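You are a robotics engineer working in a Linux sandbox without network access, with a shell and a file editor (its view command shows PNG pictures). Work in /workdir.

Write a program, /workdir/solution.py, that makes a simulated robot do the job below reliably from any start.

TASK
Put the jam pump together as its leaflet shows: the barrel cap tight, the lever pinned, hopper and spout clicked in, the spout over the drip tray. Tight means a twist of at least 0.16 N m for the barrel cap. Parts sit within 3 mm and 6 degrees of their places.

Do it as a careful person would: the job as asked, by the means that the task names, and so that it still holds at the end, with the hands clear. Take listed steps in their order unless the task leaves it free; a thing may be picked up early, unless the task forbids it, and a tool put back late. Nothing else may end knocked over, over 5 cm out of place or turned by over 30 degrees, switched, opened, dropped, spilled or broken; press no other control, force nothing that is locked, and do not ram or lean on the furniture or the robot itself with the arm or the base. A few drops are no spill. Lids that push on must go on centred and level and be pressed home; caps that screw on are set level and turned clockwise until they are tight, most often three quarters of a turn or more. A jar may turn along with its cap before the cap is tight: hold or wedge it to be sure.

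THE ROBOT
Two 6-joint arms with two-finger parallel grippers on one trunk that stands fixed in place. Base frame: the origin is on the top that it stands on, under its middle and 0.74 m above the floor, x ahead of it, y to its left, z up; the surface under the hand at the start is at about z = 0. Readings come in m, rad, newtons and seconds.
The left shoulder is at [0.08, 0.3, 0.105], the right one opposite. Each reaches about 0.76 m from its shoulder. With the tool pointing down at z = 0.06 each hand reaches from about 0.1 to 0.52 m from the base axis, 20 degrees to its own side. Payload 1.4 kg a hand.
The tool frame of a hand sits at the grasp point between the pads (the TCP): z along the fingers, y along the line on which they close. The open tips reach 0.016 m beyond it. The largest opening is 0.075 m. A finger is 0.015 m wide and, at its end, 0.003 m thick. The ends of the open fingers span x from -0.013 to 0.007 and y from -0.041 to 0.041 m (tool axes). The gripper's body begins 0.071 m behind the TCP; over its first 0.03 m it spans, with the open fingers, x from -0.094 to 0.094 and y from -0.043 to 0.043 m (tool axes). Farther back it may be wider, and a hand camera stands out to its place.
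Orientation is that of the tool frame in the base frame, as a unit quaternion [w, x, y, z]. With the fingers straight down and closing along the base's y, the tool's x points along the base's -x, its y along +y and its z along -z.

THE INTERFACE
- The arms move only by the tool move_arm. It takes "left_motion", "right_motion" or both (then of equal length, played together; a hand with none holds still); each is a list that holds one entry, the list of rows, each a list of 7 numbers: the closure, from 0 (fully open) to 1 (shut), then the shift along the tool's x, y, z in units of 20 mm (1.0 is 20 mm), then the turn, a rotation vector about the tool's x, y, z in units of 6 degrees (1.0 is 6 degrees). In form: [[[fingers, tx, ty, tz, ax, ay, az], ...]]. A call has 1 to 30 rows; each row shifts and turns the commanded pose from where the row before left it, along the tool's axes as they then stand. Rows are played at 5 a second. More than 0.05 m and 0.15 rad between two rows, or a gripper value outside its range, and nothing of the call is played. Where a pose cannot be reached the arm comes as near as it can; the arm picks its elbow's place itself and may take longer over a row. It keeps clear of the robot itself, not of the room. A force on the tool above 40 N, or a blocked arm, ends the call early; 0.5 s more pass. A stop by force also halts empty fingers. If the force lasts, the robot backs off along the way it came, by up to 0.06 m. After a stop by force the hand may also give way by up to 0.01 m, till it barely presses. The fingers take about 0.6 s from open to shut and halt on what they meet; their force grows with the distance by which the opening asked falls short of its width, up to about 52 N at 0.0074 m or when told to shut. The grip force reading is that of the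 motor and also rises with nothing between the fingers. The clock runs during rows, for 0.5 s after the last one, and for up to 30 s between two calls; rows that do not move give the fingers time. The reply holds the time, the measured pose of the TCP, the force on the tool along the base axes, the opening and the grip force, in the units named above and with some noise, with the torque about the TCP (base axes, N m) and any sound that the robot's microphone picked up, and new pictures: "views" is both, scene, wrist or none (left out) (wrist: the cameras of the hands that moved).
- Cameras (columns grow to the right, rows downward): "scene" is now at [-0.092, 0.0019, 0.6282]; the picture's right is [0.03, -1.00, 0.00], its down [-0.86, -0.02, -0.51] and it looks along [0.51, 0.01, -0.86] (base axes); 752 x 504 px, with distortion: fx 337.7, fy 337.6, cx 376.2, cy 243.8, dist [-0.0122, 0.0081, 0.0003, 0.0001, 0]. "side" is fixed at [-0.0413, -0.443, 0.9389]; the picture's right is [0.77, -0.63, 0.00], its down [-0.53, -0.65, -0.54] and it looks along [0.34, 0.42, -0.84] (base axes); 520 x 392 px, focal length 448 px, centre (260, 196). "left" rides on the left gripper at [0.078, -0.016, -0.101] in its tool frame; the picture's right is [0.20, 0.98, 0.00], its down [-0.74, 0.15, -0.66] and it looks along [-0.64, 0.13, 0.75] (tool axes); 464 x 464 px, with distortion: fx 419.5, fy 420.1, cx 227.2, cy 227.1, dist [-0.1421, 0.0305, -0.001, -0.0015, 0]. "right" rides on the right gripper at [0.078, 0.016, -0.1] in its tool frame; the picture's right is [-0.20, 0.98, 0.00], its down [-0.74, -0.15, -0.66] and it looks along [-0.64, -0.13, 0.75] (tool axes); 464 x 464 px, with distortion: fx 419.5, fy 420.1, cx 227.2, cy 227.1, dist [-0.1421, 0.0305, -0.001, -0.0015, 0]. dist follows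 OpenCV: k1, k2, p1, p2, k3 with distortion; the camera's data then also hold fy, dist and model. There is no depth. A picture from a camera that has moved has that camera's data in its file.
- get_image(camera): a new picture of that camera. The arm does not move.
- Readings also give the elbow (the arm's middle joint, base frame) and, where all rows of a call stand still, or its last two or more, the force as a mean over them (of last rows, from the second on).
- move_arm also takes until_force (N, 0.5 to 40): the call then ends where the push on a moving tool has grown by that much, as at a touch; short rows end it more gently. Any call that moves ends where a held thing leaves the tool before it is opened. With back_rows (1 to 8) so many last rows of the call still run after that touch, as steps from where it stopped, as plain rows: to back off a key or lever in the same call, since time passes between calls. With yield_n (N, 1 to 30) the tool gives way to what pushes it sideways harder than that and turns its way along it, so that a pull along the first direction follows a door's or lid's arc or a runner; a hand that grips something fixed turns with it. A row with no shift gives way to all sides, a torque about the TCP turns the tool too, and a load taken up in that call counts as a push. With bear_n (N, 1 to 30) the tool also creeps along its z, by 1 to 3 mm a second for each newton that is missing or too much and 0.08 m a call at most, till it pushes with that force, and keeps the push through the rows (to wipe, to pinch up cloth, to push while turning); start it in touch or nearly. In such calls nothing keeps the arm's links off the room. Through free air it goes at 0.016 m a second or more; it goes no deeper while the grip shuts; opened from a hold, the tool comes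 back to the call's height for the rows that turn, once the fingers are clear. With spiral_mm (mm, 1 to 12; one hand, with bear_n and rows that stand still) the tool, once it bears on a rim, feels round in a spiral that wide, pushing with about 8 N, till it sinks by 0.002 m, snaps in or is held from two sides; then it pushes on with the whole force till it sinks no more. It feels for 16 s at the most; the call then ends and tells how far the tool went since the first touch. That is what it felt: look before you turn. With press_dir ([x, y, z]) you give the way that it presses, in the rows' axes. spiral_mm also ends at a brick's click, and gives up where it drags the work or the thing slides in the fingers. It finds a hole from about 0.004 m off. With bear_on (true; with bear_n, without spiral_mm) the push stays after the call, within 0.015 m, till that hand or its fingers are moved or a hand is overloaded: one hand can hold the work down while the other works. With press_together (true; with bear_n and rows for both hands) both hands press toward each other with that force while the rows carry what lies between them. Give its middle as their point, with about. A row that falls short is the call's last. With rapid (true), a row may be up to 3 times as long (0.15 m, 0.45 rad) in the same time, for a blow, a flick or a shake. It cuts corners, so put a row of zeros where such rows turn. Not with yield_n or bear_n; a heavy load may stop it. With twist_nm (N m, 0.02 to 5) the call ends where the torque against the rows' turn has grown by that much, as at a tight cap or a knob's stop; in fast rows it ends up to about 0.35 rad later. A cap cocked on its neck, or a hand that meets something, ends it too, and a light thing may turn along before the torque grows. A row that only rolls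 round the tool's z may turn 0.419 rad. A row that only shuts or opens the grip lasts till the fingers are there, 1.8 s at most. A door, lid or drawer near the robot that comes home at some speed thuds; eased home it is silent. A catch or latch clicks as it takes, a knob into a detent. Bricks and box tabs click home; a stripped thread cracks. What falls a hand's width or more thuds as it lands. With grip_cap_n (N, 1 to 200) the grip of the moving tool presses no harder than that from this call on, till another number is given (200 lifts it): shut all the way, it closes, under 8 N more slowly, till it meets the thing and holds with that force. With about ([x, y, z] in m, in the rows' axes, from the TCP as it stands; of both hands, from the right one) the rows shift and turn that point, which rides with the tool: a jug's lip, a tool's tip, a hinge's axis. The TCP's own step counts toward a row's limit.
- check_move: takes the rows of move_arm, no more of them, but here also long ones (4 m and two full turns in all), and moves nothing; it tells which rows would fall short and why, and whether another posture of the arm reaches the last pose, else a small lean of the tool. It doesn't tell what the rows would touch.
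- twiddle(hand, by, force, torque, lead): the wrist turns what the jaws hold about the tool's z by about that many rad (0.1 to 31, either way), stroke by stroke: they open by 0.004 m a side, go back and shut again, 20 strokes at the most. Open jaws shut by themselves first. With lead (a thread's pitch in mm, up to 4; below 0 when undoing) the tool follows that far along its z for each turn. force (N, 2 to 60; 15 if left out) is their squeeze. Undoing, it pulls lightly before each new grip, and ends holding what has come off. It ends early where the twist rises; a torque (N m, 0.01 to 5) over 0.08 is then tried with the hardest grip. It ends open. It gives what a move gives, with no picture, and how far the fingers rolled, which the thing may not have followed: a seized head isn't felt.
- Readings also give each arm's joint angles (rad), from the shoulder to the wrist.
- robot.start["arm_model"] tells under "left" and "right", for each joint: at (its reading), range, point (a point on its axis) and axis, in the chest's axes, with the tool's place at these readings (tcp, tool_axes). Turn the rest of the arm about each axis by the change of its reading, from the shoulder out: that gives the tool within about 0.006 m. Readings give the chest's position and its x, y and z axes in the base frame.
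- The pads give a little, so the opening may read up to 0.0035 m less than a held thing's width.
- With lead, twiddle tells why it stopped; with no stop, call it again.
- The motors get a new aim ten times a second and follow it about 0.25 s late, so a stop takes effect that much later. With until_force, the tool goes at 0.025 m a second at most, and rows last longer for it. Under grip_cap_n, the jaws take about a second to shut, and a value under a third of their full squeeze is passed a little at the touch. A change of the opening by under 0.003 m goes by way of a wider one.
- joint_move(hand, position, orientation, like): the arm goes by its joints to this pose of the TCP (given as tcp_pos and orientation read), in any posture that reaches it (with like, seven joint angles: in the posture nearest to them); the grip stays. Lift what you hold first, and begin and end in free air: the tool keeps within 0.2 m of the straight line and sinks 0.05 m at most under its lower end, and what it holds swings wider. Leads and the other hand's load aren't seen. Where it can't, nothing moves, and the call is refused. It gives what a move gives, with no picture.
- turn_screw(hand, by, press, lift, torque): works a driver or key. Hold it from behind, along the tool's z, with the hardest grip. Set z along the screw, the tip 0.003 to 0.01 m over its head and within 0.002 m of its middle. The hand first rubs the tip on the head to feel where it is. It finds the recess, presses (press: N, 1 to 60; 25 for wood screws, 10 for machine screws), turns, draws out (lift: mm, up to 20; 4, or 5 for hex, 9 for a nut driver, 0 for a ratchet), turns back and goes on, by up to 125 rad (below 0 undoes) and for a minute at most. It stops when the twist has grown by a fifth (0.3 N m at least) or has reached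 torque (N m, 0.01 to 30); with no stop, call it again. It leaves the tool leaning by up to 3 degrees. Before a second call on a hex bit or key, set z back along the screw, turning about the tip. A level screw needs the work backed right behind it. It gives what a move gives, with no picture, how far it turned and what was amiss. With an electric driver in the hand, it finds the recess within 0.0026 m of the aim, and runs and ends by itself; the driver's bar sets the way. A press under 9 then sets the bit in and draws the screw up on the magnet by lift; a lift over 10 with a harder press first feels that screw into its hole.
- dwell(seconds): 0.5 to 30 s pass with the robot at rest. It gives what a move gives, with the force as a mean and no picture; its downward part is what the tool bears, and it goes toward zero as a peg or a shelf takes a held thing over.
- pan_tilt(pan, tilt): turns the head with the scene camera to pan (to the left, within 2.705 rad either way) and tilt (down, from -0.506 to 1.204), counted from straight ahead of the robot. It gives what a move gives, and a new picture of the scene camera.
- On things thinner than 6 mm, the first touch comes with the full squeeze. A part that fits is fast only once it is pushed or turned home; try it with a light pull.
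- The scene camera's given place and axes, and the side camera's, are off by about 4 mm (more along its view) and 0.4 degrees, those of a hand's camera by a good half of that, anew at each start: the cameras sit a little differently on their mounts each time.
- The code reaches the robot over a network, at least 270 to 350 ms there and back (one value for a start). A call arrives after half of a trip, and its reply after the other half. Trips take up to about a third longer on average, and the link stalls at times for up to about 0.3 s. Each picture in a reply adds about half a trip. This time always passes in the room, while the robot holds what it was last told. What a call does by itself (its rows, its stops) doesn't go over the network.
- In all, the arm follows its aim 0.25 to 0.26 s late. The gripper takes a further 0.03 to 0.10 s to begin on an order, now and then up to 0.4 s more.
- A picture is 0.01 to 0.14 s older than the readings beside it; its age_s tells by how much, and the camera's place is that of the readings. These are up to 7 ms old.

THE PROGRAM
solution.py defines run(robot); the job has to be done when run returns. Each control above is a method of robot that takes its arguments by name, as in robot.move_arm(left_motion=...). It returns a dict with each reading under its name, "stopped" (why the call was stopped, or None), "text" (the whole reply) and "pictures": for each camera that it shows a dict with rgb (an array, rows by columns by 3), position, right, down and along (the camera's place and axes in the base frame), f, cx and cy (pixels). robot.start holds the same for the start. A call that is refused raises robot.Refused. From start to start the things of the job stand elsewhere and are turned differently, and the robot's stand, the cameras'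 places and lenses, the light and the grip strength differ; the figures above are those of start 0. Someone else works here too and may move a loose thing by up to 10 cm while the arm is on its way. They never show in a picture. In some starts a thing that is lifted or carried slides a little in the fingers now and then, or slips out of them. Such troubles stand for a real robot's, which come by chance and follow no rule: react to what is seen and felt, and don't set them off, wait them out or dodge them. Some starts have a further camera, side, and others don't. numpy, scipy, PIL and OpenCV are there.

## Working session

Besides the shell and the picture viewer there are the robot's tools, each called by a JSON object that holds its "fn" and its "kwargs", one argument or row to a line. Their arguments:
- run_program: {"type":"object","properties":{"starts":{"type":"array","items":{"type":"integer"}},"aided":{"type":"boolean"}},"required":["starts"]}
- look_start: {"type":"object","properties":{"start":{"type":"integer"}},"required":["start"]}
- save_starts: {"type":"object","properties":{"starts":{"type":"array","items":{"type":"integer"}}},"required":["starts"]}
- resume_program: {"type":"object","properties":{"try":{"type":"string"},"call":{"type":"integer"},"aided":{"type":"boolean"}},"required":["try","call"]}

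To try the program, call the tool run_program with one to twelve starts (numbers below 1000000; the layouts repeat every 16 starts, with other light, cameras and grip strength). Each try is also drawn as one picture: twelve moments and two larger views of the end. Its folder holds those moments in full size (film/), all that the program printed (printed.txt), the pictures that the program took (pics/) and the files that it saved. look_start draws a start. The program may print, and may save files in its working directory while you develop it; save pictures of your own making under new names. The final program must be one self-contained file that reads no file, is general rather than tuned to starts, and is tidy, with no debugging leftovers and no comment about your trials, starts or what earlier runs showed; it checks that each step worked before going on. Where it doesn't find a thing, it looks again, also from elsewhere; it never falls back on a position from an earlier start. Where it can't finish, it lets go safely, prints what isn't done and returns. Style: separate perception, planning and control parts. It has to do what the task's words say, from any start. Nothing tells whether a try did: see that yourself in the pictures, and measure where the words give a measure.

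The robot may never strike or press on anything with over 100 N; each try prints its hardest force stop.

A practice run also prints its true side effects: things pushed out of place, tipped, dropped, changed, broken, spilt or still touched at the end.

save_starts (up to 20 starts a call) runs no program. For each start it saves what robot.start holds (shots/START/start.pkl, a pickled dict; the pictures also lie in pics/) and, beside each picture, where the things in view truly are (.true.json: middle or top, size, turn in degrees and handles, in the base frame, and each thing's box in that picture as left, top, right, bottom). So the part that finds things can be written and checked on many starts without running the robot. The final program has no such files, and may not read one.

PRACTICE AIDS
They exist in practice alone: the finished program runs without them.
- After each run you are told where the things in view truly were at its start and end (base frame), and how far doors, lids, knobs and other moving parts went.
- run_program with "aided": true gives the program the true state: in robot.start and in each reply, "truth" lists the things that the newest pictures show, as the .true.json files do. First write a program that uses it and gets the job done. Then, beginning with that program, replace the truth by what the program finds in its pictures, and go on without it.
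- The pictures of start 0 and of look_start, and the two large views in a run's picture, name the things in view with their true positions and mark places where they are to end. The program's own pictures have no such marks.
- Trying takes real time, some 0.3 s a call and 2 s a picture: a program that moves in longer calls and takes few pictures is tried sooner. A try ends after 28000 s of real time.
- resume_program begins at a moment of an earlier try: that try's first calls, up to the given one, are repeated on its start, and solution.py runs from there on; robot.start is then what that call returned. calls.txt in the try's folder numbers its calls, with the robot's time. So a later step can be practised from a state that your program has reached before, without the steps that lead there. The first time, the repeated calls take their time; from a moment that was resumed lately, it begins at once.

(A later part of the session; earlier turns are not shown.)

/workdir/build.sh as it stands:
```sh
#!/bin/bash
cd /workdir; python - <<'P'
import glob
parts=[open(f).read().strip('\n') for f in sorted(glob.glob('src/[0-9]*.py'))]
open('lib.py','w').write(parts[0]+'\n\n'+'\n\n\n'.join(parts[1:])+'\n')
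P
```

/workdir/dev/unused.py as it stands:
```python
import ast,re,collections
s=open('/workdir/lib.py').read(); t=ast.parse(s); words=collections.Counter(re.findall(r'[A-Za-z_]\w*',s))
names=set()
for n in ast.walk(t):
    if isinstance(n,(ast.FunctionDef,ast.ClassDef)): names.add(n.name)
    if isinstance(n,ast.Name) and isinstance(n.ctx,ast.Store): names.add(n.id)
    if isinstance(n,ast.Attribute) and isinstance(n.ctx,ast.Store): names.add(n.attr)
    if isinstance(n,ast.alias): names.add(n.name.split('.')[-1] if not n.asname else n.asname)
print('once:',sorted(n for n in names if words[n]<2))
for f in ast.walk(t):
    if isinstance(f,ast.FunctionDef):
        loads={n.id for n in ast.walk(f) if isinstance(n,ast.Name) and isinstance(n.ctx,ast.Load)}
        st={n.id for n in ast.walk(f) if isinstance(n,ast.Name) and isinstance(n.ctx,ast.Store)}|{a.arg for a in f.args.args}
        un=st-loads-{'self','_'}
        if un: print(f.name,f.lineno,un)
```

{"fn": "run_program", "kwargs": {
  "starts": [99,102,115,104,127,98,120,101,105,107,113,122],
  "aided": true
}}

```text
start 99: the program ran to its end; ended at 720 s after 226 calls; force stops 0; side effects: pump spout is still touched; picture: runs/031_start99/film.png
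truly, at the start (base frame, m): jam pump base middle [0.366, 0.115, 0.083], turned -87.0 degrees; drip tray middle [0.105, 0.12, 0.009], turned 85.0 degrees; valve ball middle [0.188, 0.1, 0.008], turned 78.0 degrees; valve cage middle [0.227, 0.203, 0.015], turned 3.0 degrees; pump piston middle [0.181, -0.129, 0.04], turned -157.0 degrees; pump lever middle [0.428, -0.149, 0.009], turned -139.0 degrees; hinge pin middle [0.283, -0.064, 0.01], turned -86.0 degrees; hopper lid middle [0.368, 0.423, 0.017], turned 14.0 degrees; barrel cap middle [0.317, -0.246, 0.009], turned 104.0 degrees; filling spout middle [0.151, 0.292, 0.021], turned -35.0 degrees; jam hopper middle [0.433, 0.291, 0.052], turned 161.0 degrees; sliding lid middle [0.364, 0.546, 0.014], turned -90.0 degrees; leaflet middle [0.629, 0.12, 0.133], turned -90.0 degrees; sliding lid middle [0.264, 0.546, 0.014], turned -90.0 degrees; sliding lid middle [0.364, 0.642, 0.014], turned -90.0 degrees; sliding lid middle [0.264, 0.642, 0.014], turned -90.0 degrees
truly, at the end (base frame, m): jam pump base middle [0.366, 0.115, 0.083], turned -87.0 degrees; drip tray middle [0.105, 0.12, 0.009], turned 85.0 degrees; valve ball middle [0.188, 0.1, 0.008], turned 78.0 degrees; valve cage middle [0.247, 0.149, 0.015], turned 6.0 degrees; pump piston middle [0.181, -0.129, 0.04], turned -157.0 degrees; pump lever middle [0.428, -0.149, 0.009], turned -139.0 degrees; hinge pin middle [0.283, -0.064, 0.01], turned -86.0 degrees; hopper lid middle [0.368, 0.423, 0.017], turned 14.0 degrees; barrel cap middle [0.317, -0.246, 0.009], turned 104.0 degrees; filling spout middle [0.328, 0.125, 0.098], turned -85.0 degrees; jam hopper middle [0.433, 0.291, 0.052], turned 161.0 degrees; leaflet middle [0.629, 0.12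, 0.133], turned -90.0 degrees; sliding lid middle [0.364, 0.546, 0.014], turned -90.0 degrees; sliding lid middle [0.264, 0.546, 0.014], turned -90.0 degrees
Trying again: the spout is not where it was.
Trying again: the spout slipped out of the right hand.

start 102: the program ran to its end; ended at 620 s after 216 calls; force stops 0; side effects: none; picture: runs/031_start102/film.png
truly, at the start (base frame, m): jam pump base middle [0.401, -0.093, 0.083], turned -80.0 degrees; drip tray middle [0.18, -0.162, 0.009], turned -137.0 degrees; valve ball middle [0.289, 0.204, 0.008], turned 51.0 degrees; valve cage middle [0.105, 0.128, 0.015], turned 84.0 degrees; pump piston middle [0.24, 0.047, 0.04], turned 71.0 degrees; pump lever middle [0.456, -0.363, 0.009], turned 12.0 degrees; hinge pin middle [0.25, -0.314, 0.01], turned -86.0 degrees; hopper lid middle [0.392, 0.221, 0.017], turned -98.0 degrees; barrel cap middle [0.281, -0.432, 0.009], turned -2.0 degrees; filling spout middle [0.144, 0.036, 0.021], turned -120.0 degrees; jam hopper middle [0.395, 0.095, 0.052], turned -94.0 degrees; sliding lid middle [0.364, 0.346, 0.014], turned -90.0 degrees; sliding lid middle [0.264, 0.346, 0.014], turned -90.0 degrees; sliding lid middle [0.364, 0.442, 0.014], turned -90.0 degrees; sliding lid middle [0.264, 0.442, 0.014], turned -90.0 degrees; leaflet middle [0.629, -0.08, 0.133], turned -90.0 degrees
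truly, at the end (base frame, m): jam pump base middle [0.401, -0.093, 0.083], turned -80.0 degrees; drip tray middle [0.18, -0.162, 0.009], turned -137.0 degrees; valve ball middle [0.289, 0.204, 0.008], turned 51.0 degrees; valve cage middle [0.105, 0.128, 0.015], turned 84.0 degrees; pump piston middle [0.24, 0.047, 0.04], turned 71.0 degrees; pump lever middle [0.456, -0.363, 0.009], turned 12.0 degrees; hinge pin middle [0.25, -0.314, 0.01], turned -86.0 degrees; hopper lid middle [0.392, 0.221, 0.017], turned -98.0 degrees; barrel cap middle [0.281, -0.432, 0.009], turned -2.0 degrees; filling spout middle [0.364, -0.085, 0.083], turned -82.0 degrees; jam hopper middle [0.395, 0.095, 0.052], turned -94.0 degrees; leaflet middle [0.629, -0.08, 0.133], turned -90.0 degrees; sliding lid middle [0.364, 0.346, 0.014], turned -90.0 degrees; sliding lid middle [0.264, 0.346, 0.014], turned -90.0 degrees; sliding lid middle [0.364, 0.442, 0.014], turned -90.0 degrees; sliding lid middle [0.264, 0.442, 0.014], turned -90.0 degrees
Trying again: the spout slipped out of the right hand.

start 115: the program ran to its end; ended at 455 s after 169 calls; force stops 0; side effects: none; picture: runs/031_start115/film.png
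truly, at the start (base frame, m): jam pump base middle [0.366, 0.115, 0.083], turned -87.0 degrees; drip tray middle [0.105, 0.12, 0.009], turned 85.0 degrees; valve ball middle [0.188, 0.1, 0.008], turned 78.0 degrees; valve cage middle [0.227, 0.203, 0.015], turned 3.0 degrees; pump piston middle [0.181, -0.129, 0.04], turned -157.0 degrees; pump lever middle [0.428, -0.149, 0.009], turned -139.0 degrees; hinge pin middle [0.283, -0.064, 0.01], turned -86.0 degrees; hopper lid middle [0.368, 0.423, 0.017], turned 14.0 degrees; barrel cap middle [0.317, -0.246, 0.009], turned 104.0 degrees; filling spout middle [0.151, 0.292, 0.021], turned -35.0 degrees; jam hopper middle [0.433, 0.291, 0.052], turned 161.0 degrees; leaflet middle [0.629, 0.12, 0.133], turned -90.0 degrees; sliding lid middle [0.264, 0.546, 0.014], turned -90.0 degrees; sliding lid middle [0.364, 0.642, 0.014], turned -90.0 degrees; sliding lid middle [0.264, 0.642, 0.014], turned -90.0 degrees
truly, at the end (base frame, m): jam pump base middle [0.366, 0.115, 0.083], turned -87.0 degrees; drip tray middle [0.105, 0.12, 0.009], turned 85.0 degrees; valve ball middle [0.188, 0.1, 0.008], turned 78.0 degrees; valve cage middle [0.227, 0.203, 0.015], turned 3.0 degrees; pump piston middle [0.181, -0.129, 0.04], turned -157.0 degrees; pump lever middle [0.428, -0.149, 0.009], turned -139.0 degrees; hinge pin middle [0.283, -0.064, 0.01], turned -86.0 degrees; hopper lid middle [0.368, 0.423, 0.017], turned 14.0 degrees; barrel cap middle [0.317, -0.246, 0.009], turned 104.0 degrees; filling spout middle [0.329, 0.128, 0.083], turned -88.0 degrees; jam hopper middle [0.433, 0.291, 0.052], turned 161.0 degrees; leaflet middle [0.629, 0.12, 0.133], turned -90.0 degrees; sliding lid middle [0.364, 0.546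, 0.014], turned -90.0 degrees; sliding lid middle [0.264, 0.546, 0.014], turned -90.0 degrees
Trying again: the spout slipped out of the left hand.
Trying again: the spout is not home.

start 104: the program ran to its end; ended at 424 s after 169 calls; force stops 0; side effects: none; picture: runs/031_start104/film.png
truly, at the start (base frame, m): jam pump base middle [0.329, -0.317, 0.083], turned -88.0 degrees; drip tray middle [0.171, -0.277, 0.009], turned -95.0 degrees; valve ball middle [0.166, 0.026, 0.008], turned 34.0 degrees; valve cage middle [0.146, -0.114, 0.015], turned -170.0 degrees; pump piston middle [0.275, -0.563, 0.04], turned -87.0 degrees; pump lever middle [0.611, -0.52, 0.009], turned 50.0 degrees; hinge pin middle [0.325, -0.555, 0.01], turned -86.0 degrees; hopper lid middle [0.318, 0.016, 0.017], turned -94.0 degrees; barrel cap middle [0.171, -0.475, 0.009], turned 39.0 degrees; filling spout middle [0.222, -0.072, 0.021], turned 18.0 degrees; jam hopper middle [0.339, -0.122, 0.052], turned -80.0 degrees; sliding lid middle [0.364, 0.242, 0.014], turned -90.0 degrees; sliding lid middle [0.264, 0.242, 0.014], turned -90.0 degrees; sliding lid middle [0.364, 0.146, 0.014], turned -90.0 degrees; leaflet middle [0.58, -0.216, 0.133], turned -89.0 degrees; frozen cocoa dough roll middle [0.245, 0.365, 0.024], turned 50.0 degrees
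truly, at the end (base frame, m): jam pump base middle [0.329, -0.317, 0.083], turned -88.0 degrees; drip tray middle [0.171, -0.277, 0.009], turned -95.0 degrees; valve ball middle [0.166, 0.026, 0.008], turned 34.0 degrees; valve cage middle [0.146, -0.114, 0.015], turned -170.0 degrees; pump piston middle [0.275, -0.563, 0.04], turned -87.0 degrees; pump lever middle [0.611, -0.52, 0.009], turned 50.0 degrees; hinge pin middle [0.325, -0.555, 0.01], turned -86.0 degrees; hopper lid middle [0.318, 0.016, 0.017], turned -94.0 degrees; barrel cap middle [0.171, -0.475, 0.009], turned 39.0 degrees; filling spout middle [0.293, -0.304, 0.083], turned -89.0 degrees; jam hopper middle [0.339, -0.122, 0.052], turned -80.0 degrees; leaflet middle [0.58, -0.216, 0.133], turned -89.0 degrees; frozen cocoa dough roll middle [0.245, 0.365, 0.024], turned 50.0 degrees; sliding lid middle [0.364, 0.242, 0.014], turned -90.0 degrees; sliding lid middle [0.264, 0.242, 0.014], turned -90.0 degrees; frozen cocoa dough roll middle [0.245, 0.435, 0.024], turned -20.0 degrees
Trying again: the spout slipped out of the right hand.
Trying again: the spout is not home.

start 127: the program ran to its end; ended at 658 s after 226 calls; force stops 0; side effects: pump spout is still touched; picture: runs/031_start127/film.png
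truly, at the start (base frame, m): jam pump base middle [0.376, -0.38, 0.083], turned -86.0 degrees; drip tray middle [0.347, -0.566, 0.009], turned -80.0 degrees; valve ball middle [0.176, -0.052, 0.008], turned 128.0 degrees; valve cage middle [0.408, -0.094, 0.015], turned 61.0 degrees; pump piston middle [0.133, -0.542, 0.04], turned -79.0 degrees; pump lever middle [0.471, -0.608, 0.009], turned 21.0 degrees; hinge pin middle [0.134, -0.454, 0.01], turned -87.0 degrees; hopper lid middle [0.299, -0.089, 0.017], turned -86.0 degrees; barrel cap middle [0.212, -0.7, 0.009], turned -83.0 degrees; filling spout middle [0.15, -0.22, 0.021], turned 109.0 degrees; jam hopper middle [0.4, -0.21, 0.052], turned -90.0 degrees; tin carrier middle [0.419, 0.37, 0.032], turned -90.0 degrees; locking bar middle [0.505, 0.37, 0.009], turned -90.0 degrees; frozen cocoa dough roll middle [0.245, 0.265, 0.024], turned 50.0 degrees; frozen cocoa dough roll middle [0.245, 0.335, 0.024], turned -20.0 degrees; sliding lid middle [0.364, 0.142, 0.014], turned -90.0 degrees
truly, at the end (base frame, m): jam pump base middle [0.376, -0.38, 0.083], turned -86.0 degrees; drip tray middle [0.347, -0.566, 0.009], turned -80.0 degrees; valve ball middle [0.176, -0.052, 0.008], turned 128.0 degrees; valve cage middle [0.408, -0.094, 0.015], turned 61.0 degrees; pump piston middle [0.133, -0.542, 0.04], turned -79.0 degrees; pump lever middle [0.471, -0.608, 0.009], turned 21.0 degrees; hinge pin middle [0.134, -0.454, 0.01], turned -87.0 degrees; hopper lid middle [0.299, -0.089, 0.017], turned -86.0 degrees; barrel cap middle [0.212, -0.7, 0.009], turned -83.0 degrees; filling spout middle [0.196, -0.046, 0.234], turned 60.0 degrees; jam hopper middle [0.4, -0.21, 0.052], turned -90.0 degrees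; sliding lid middle [0.264, 0.046, 0.014], turned -90.0 degrees; sliding lid middle [0.364, 0.046, 0.014], turned -90.0 degrees; sliding lid middle [0.264, 0.142, 0.014], turned -90.0 degrees; sliding lid middle [0.364, 0.142, 0.014], turned -90.0 degrees; frozen cocoa dough roll middle [0.245, 0.265, 0.024], turned 50.0 degrees
Trying again: the spout slipped out of the right hand.
Trying again: the spout sticks on its way in.
Trying again: the spout is not where it was.

start 98: the program ran to its end; ended at 355 s after 111 calls; force stops 0; side effects: none; picture: runs/031_start98/film.png
truly, at the start (base frame, m): jam pump base middle [0.36, 0.02, 0.083], turned -90.0 degrees; drip tray middle [0.227, 0.309, 0.009], turned 31.0 degrees; valve ball middle [0.475, 0.222, 0.008], turned -146.0 degrees; valve cage middle [0.181, 0.059, 0.015], turned 73.0 degrees; pump piston middle [0.166, -0.144, 0.04], turned 157.0 degrees; pump lever middle [0.486, -0.075, 0.009], turned -176.0 degrees; hinge pin middle [0.213, -0.064, 0.01], turned -92.0 degrees; hopper lid middle [0.488, 0.321, 0.017], turned 58.0 degrees; barrel cap middle [0.331, -0.188, 0.009], turned 4.0 degrees; filling spout middle [0.433, -0.161, 0.021], turned 9.0 degrees; jam hopper middle [0.396, 0.189, 0.052], turned -86.0 degrees; sliding lid middle [0.364, 0.446, 0.014], turned -90.0 degrees; sliding lid middle [0.264, 0.446, 0.014], turned -90.0 degrees; sliding lid middle [0.364, 0.542, 0.014], turned -90.0 degrees; sliding lid middle [0.264, 0.542, 0.014], turned -90.0 degrees; leaflet middle [0.629, 0.02, 0.133], turned -90.0 degrees
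truly, at the end (base frame, m): jam pump base middle [0.36, 0.02, 0.083], turned -90.0 degrees; drip tray middle [0.227, 0.309, 0.009], turned 31.0 degrees; valve ball middle [0.414, 0.072, 0.068], turned 11.0 degrees; valve cage middle [0.181, 0.059, 0.015], turned 73.0 degrees; pump piston middle [0.166, -0.144, 0.04], turned 157.0 degrees; pump lever middle [0.486, -0.075, 0.009], turned -176.0 degrees; hinge pin middle [0.213, -0.064, 0.01], turned -92.0 degrees; hopper lid middle [0.418, 0.3, 0.017], turned 60.0 degrees; barrel cap middle [0.331, -0.188, 0.009], turned 4.0 degrees; filling spout middle [0.433, -0.161, 0.021], turned 9.0 degrees; jam hopper middle [0.396, 0.189, 0.052], turned -86.0 degrees; leaflet middle [0.629, 0.02, 0.133], turned -90.0 degrees; sliding lid middle [0.364, 0.446, 0.014], turned -90.0 degrees; sliding lid middle [0.264, 0.446, 0.014], turned -90.0 degrees
Trying again: the ball slipped out of the left hand.

start 120: the program ran to its end; ended at 299 s after 95 calls; force stops 0; side effects: none; picture: runs/031_start120/film.png
truly, at the start (base frame, m): jam pump base middle [0.329, -0.317, 0.083], turned -88.0 degrees; drip tray middle [0.171, -0.277, 0.009], turned -95.0 degrees; valve ball middle [0.166, 0.026, 0.008], turned 34.0 degrees; valve cage middle [0.146, -0.114, 0.015], turned -170.0 degrees; pump piston middle [0.275, -0.563, 0.04], turned -87.0 degrees; pump lever middle [0.611, -0.52, 0.009], turned 50.0 degrees; hinge pin middle [0.325, -0.555, 0.01], turned -86.0 degrees; hopper lid middle [0.318, 0.016, 0.017], turned -94.0 degrees; barrel cap middle [0.171, -0.475, 0.009], turned 39.0 degrees; filling spout middle [0.222, -0.072, 0.021], turned 18.0 degrees; jam hopper middle [0.339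, -0.122, 0.052], turned -80.0 degrees; sliding lid middle [0.364, 0.242, 0.014], turned -90.0 degrees; sliding lid middle [0.264, 0.242, 0.014], turned -90.0 degrees; sliding lid middle [0.364, 0.146, 0.014], turned -90.0 degrees; leaflet middle [0.58, -0.216, 0.133], turned -89.0 degrees; frozen cocoa dough roll middle [0.245, 0.365, 0.024], turned 50.0 degrees
truly, at the end (base frame, m): jam pump base middle [0.329, -0.317, 0.083], turned -88.0 degrees; drip tray middle [0.171, -0.277, 0.009], turned -95.0 degrees; valve ball middle [0.381, -0.263, 0.068], turned -138.0 degrees; valve cage middle [0.146, -0.114, 0.015], turned -170.0 degrees; pump piston middle [0.275, -0.563, 0.04], turned -87.0 degrees; pump lever middle [0.611, -0.52, 0.009], turned 50.0 degrees; hinge pin middle [0.325, -0.555, 0.01], turned -86.0 degrees; hopper lid middle [0.318, 0.016, 0.017], turned -94.0 degrees; barrel cap middle [0.171, -0.475, 0.009], turned 39.0 degrees; filling spout middle [0.222, -0.072, 0.021], turned 18.0 degrees; jam hopper middle [0.339, -0.122, 0.052], turned -80.0 degrees; leaflet middle [0.58, -0.216, 0.133], turned -89.0 degrees; sliding lid middle [0.364, 0.242, 0.014], turned -90.0 degrees; sliding lid middle [0.264, 0.242, 0.014], turned -90.0 degrees; sliding lid middle [0.364, 0.146, 0.014], turned -90.0 degrees; sliding lid middle [0.264, 0.146, 0.014], turned -90.0 degrees
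Trying again: the ball slipped out of the right hand.

start 101: the program ran to its end; ended at 579 s after 183 calls; force stops 0; side effects: none; picture: runs/031_start101/film.png
truly, at the start (base frame, m): jam pump base middle [0.391, -0.074, 0.083], turned -99.0 degrees; drip tray middle [0.194, -0.133, 0.009], turned -123.0 degrees; valve ball middle [0.18, 0.213, 0.008], turned -154.0 degrees; valve cage middle [0.432, 0.319, 0.015], turned 171.0 degrees; pump piston middle [0.16, -0.033, 0.04], turned 21.0 degrees; pump lever middle [0.455, -0.319, 0.009], turned 13.0 degrees; hinge pin middle [0.253, -0.252, 0.01], turned -128.0 degrees; hopper lid middle [0.179, 0.114, 0.017], turned 113.0 degrees; barrel cap middle [0.373, -0.298, 0.009], turned 170.0 degrees; filling spout middle [0.528, 0.196, 0.021], turned 70.0 degrees; jam hopper middle [0.399, 0.155, 0.052], turned 93.0 degrees; sliding lid middle [0.364, 0.346, 0.014], turned -90.0 degrees; sliding lid middle [0.264, 0.346, 0.014], turned -90.0 degrees; sliding lid middle [0.364, 0.442, 0.014], turned -90.0 degrees; sliding lid middle [0.264, 0.442, 0.014], turned -90.0 degrees; leaflet middle [0.622, -0.095, 0.133], turned -90.0 degrees
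truly, at the end (base frame, m): jam pump base middle [0.391, -0.074, 0.083], turned -99.0 degrees; drip tray middle [0.194, -0.133, 0.009], turned -123.0 degrees; valve ball middle [0.18, 0.213, 0.008], turned -154.0 degrees; valve cage middle [0.452, -0.031, 0.093], turned -129.0 degrees; pump piston middle [0.16, -0.033, 0.04], turned 21.0 degrees; pump lever middle [0.455, -0.319, 0.009], turned 13.0 degrees; hinge pin middle [0.253, -0.252, 0.01], turned -128.0 degrees; hopper lid middle [0.179, 0.114, 0.017], turned 113.0 degrees; barrel cap middle [0.373, -0.298, 0.009], turned 170.0 degrees; filling spout middle [0.536, 0.179, 0.008], turned 25.0 degrees; jam hopper middle [0.228, 0.002, 0.052], turned 30.0 degrees; leaflet middle [0.622, -0.095, 0.133], turned -90.0 degrees; sliding lid middle [0.364, 0.346, 0.014], turned -90.0 degrees; sliding lid middle [0.264, 0.346, 0.014], turned -90.0 degrees
Trying again: the cage slipped out of the left hand.

start 105: the program ran to its end; ended at 374 s after 135 calls; force stops 0; side effects: none; picture: runs/031_start105/film.png
truly, at the start (base frame, m): jam pump base middle [0.374, 0.041, 0.083], turned -94.0 degrees; drip tray middle [0.176, 0.184, 0.009], turned -136.0 degrees; valve ball middle [0.447, 0.419, 0.008], turned 95.0 degrees; valve cage middle [0.162, 0.306, 0.015], turned -33.0 degrees; pump piston middle [0.403, -0.25, 0.04], turned 57.0 degrees; pump lever middle [0.163, -0.116, 0.009], turned 4.0 degrees; hinge pin middle [0.257, -0.18, 0.01], turned -121.0 degrees; hopper lid middle [0.365, 0.354, 0.017], turned -88.0 degrees; barrel cap middle [0.343, -0.137, 0.009], turned -79.0 degrees; filling spout middle [0.23, 0.002, 0.021], turned 17.0 degrees; jam hopper middle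 [0.382, 0.226, 0.052], turned -77.0 degrees; sliding lid middle [0.364, 0.496, 0.014], turned -90.0 degrees; sliding lid middle [0.264, 0.496, 0.014], turned -90.0 degrees; leaflet middle [0.606, 0.08, 0.133], turned -94.0 degrees; sliding lid middle [0.364, 0.592, 0.014], turned -90.0 degrees; sliding lid middle [0.264, 0.592, 0.014], turned -90.0 degrees
truly, at the end (base frame, m): jam pump base middle [0.374, 0.041, 0.083], turned -94.0 degrees; drip tray middle [0.176, 0.184, 0.009], turned -136.0 degrees; valve ball middle [0.447, 0.419, 0.008], turned 95.0 degrees; valve cage middle [0.162, 0.306, 0.015], turned -33.0 degrees; pump piston middle [0.375, -0.011, 0.1], turned -45.0 degrees; pump lever middle [0.163, -0.116, 0.009], turned 4.0 degrees; hinge pin middle [0.257, -0.18, 0.01], turned -121.0 degrees; hopper lid middle [0.365, 0.354, 0.017], turned -88.0 degrees; barrel cap middle [0.343, -0.137, 0.009], turned -79.0 degrees; filling spout middle [0.23, 0.002, 0.021], turned 17.0 degrees; jam hopper middle [0.382, 0.226, 0.052], turned -77.0 degrees; leaflet middle [0.606, 0.08, 0.133], turned -94.0 degrees
Trying again: the piston slipped out of the right hand.

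start 107: the program ran to its end; ended at 674 s after 225 calls; force stops 0; side effects: none; picture: runs/031_start107/film.png
truly, at the start (base frame, m): jam pump base middle [0.354, -0.179, 0.083], turned -86.0 degrees; drip tray middle [0.155, -0.37, 0.009], turned 99.0 degrees; valve ball middle [0.486, -0.005, 0.008], turned 91.0 degrees; valve cage middle [0.107, 0.002, 0.015], turned 5.0 degrees; pump piston middle [0.226, -0.451, 0.04], turned -12.0 degrees; pump lever middle [0.409, -0.424, 0.009], turned 6.0 degrees; hinge pin middle [0.228, -0.359, 0.01], turned -102.0 degrees; hopper lid middle [0.387, 0.123, 0.017], turned -93.0 degrees; barrel cap middle [0.349, -0.393, 0.009], turned 86.0 degrees; filling spout middle [0.177, -0.124, 0.021], turned 153.0 degrees; jam hopper middle [0.395, -0.003, 0.052], turned -85.0 degrees; sliding lid middle [0.364, 0.342, 0.014], turned -90.0 degrees; sliding lid middle [0.364, 0.246, 0.014], turned -90.0 degrees; sliding lid middle [0.264, 0.342, 0.014], turned -90.0 degrees; sliding lid middle [0.264, 0.246, 0.014], turned -90.0 degrees; leaflet middle [0.612, -0.182, 0.133], turned -90.0 degrees
truly, at the end (base frame, m): jam pump base middle [0.354, -0.179, 0.083], turned -86.0 degrees; drip tray middle [0.291, -0.17, 0.02], turned -86.0 degrees; valve ball middle [0.486, -0.005, 0.008], turned 91.0 degrees; valve cage middle [0.107, 0.002, 0.015], turned 5.0 degrees; pump piston middle [0.226, -0.451, 0.04], turned -12.0 degrees; pump lever middle [0.409, -0.424, 0.009], turned 6.0 degrees; hinge pin middle [0.229, -0.358, 0.01], turned -105.0 degrees; hopper lid middle [0.387, 0.123, 0.017], turned -93.0 degrees; barrel cap middle [0.349, -0.393, 0.009], turned 86.0 degrees; filling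 spout middle [0.177, -0.124, 0.021], turned 153.0 degrees; jam hopper middle [0.395, -0.003, 0.052], turned -85.0 degrees; leaflet middle [0.612, -0.182, 0.133], turned -90.0 degrees; sliding lid middle [0.264, 0.246, 0.014], turned -90.0 degrees; sliding lid middle [0.264, 0.342, 0.014], turned -90.0 degrees; sliding lid middle [0.364, 0.342, 0.014], turned -90.0 degrees; sliding lid middle [0.364, 0.246, 0.014], turned -90.0 degrees
Trying again: the tray slipped out of the right hand.

start 113: the program ran to its end; ended at 822 s after 200 calls; force stops 0; side effects: none; picture: runs/031_start113/film.png
truly, at the start (base frame, m): jam pump base middle [0.319, 0.053, 0.083], turned -84.0 degrees; drip tray middle [0.127, -0.05, 0.009], turned 101.0 degrees; valve ball middle [0.075, 0.047, 0.008], turned 90.0 degrees; valve cage middle [0.216, 0.415, 0.015], turned 14.0 degrees; pump piston middle [0.306, -0.161, 0.04], turned -83.0 degrees; pump lever middle [0.319, -0.263, 0.009], turned 59.0 degrees; hinge pin middle [0.206, -0.184, 0.01], turned -100.0 degrees; hopper lid middle [0.363, 0.381, 0.017], turned 173.0 degrees; barrel cap middle [0.382, -0.162, 0.009], turned 166.0 degrees; filling spout middle [0.289, 0.268, 0.021], turned -2.0 degrees; jam hopper middle [0.381, 0.231, 0.052], turned -96.0 degrees; sliding lid middle [0.314, 0.496, 0.014], turned -90.0 degrees; sliding lid middle [0.214, 0.496, 0.014], turned -90.0 degrees; leaflet middle [0.565, 0.015, 0.133], turned -87.0 degrees; sliding lid middle [0.314, 0.592, 0.014], turned -90.0 degrees; sliding lid middle [0.214, 0.592, 0.014], turned -90.0 degrees
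truly, at the end (base frame, m): jam pump base middle [0.319, 0.053, 0.083], turned -84.0 degrees; drip tray middle [0.127, -0.05, 0.009], turned 101.0 degrees; valve ball middle [0.075, 0.047, 0.008], turned 90.0 degrees; valve cage middle [0.216, 0.415, 0.015], turned 14.0 degrees; pump piston middle [0.306, -0.161, 0.04], turned -83.0 degrees; pump lever middle [0.319, -0.263, 0.009], turned 59.0 degrees; hinge pin middle [0.206, -0.184, 0.01], turned -100.0 degrees; hopper lid middle [0.363, 0.381, 0.017], turned 173.0 degrees; barrel cap middle [0.382, -0.162, 0.009], turned 166.0 degrees; filling spout middle [0.289, 0.268, 0.021], turned -2.0 degrees; jam hopper middle [0.443, 0.246, 0.043], turned -35.0 degrees
Trying again: the hopper slipped out of the left hand.
Trying again: there is no way to move the hopper.
Trying again: there is no way to move the hopper.
Trying again: there is no way to move the hopper.
Trying again: there is no way to move the hopper.
Trying again: there is no way to move the hopper.
Trying again: there is no way to move the hopper.
Trying again: there is no way to move the hopper.
Stopped, because there is no way to move the hopper. Not done: hopper.

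start 122: the program ran to its end; ended at 387 s after 144 calls; force stops 0; side effects: none; picture: runs/031_start122/film.png
truly, at the start (base frame, m): jam pump base middle [0.356, 0.008, 0.083], turned -86.0 degrees; drip tray middle [0.143, 0.054, 0.009], turned -124.0 degrees; valve ball middle [0.426, 0.283, 0.008], turned 128.0 degrees; valve cage middle [0.177, 0.315, 0.015], turned -62.0 degrees; pump piston middle [0.44, -0.136, 0.04], turned -145.0 degrees; pump lever middle [0.492, -0.274, 0.009], turned 14.0 degrees; hinge pin middle [0.352, -0.19, 0.01], turned -84.0 degrees; hopper lid middle [0.331, 0.322, 0.017], turned -96.0 degrees; barrel cap middle [0.19, -0.097, 0.009], turned 35.0 degrees; filling spout middle [0.192, 0.226, 0.021], turned 169.0 degrees; jam hopper middle [0.403, 0.18, 0.052], turned -88.0 degrees; sliding lid middle [0.364, 0.446, 0.014], turned -90.0 degrees; sliding lid middle [0.264, 0.446, 0.014], turned -90.0 degrees; sliding lid middle [0.364, 0.542, 0.014], turned -90.0 degrees; sliding lid middle [0.264, 0.542, 0.014], turned -90.0 degrees; leaflet middle [0.588, 0.039, 0.133], turned -87.0 degrees
truly, at the end (base frame, m): jam pump base middle [0.356, 0.008, 0.083], turned -86.0 degrees; drip tray middle [0.143, 0.054, 0.009], turned -124.0 degrees; valve ball middle [0.426, 0.283, 0.008], turned 128.0 degrees; valve cage middle [0.177, 0.315, 0.015], turned -62.0 degrees; pump piston middle [0.365, -0.044, 0.1], turned -104.0 degrees; pump lever middle [0.492, -0.274, 0.009], turned 14.0 degrees; hinge pin middle [0.352, -0.19, 0.01], turned -84.0 degrees; hopper lid middle [0.331, 0.322, 0.017], turned -96.0 degrees; barrel cap middle [0.19, -0.097, 0.009], turned 35.0 degrees; filling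 spout middle [0.192, 0.226, 0.021], turned 169.0 degrees; jam hopper middle [0.403, 0.18, 0.052], turned -88.0 degrees; leaflet middle [0.588, 0.039, 0.133], turned -87.0 degrees
Trying again: the piston slipped out of the right hand.
```

```bash
cd /workdir; ./build.sh; cp lib.py solution.py; cp lib.py solution_032.py; awk 'length>120' src/*.py; ./py dev/unused.py; wc solution.py; grep -n "open(\|pickle\|truth\|DEV" solution.py | head; ./py -c "import solution; print('ok')"; ls
```

```text
once: []
  3288  19556 165762 solution.py
2557:    def open(self, width):
2681:        arm.open(move.opening)
2686:            arm.open(move.opening)
2692:            self.arms[giver].open(self.arms[giver].width + 0.014)
2738:        arm.open(max(self.planner.rater(hand, step).widest(tool, away), arm.width + 0.003))
2833:        arm.open(move.opening)
2838:        arm.open(move.opening)
2856:            arm.open(CAP_RELEASE)
2926:    def _open(self, hand):
2929:            self.arms[hand].open(FULL_OPENING)
ok
build.sh
dev
lib.py
mk.sh
pics
py
runs
shots
solution.py
solution_025.py
solution_028.py
solution_032.py
src
src_014
src_019
src_020
src_022
src_023
src_024
src_025
src_027
src_028
src_030
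src_031
start0
tmp
tools.py
```

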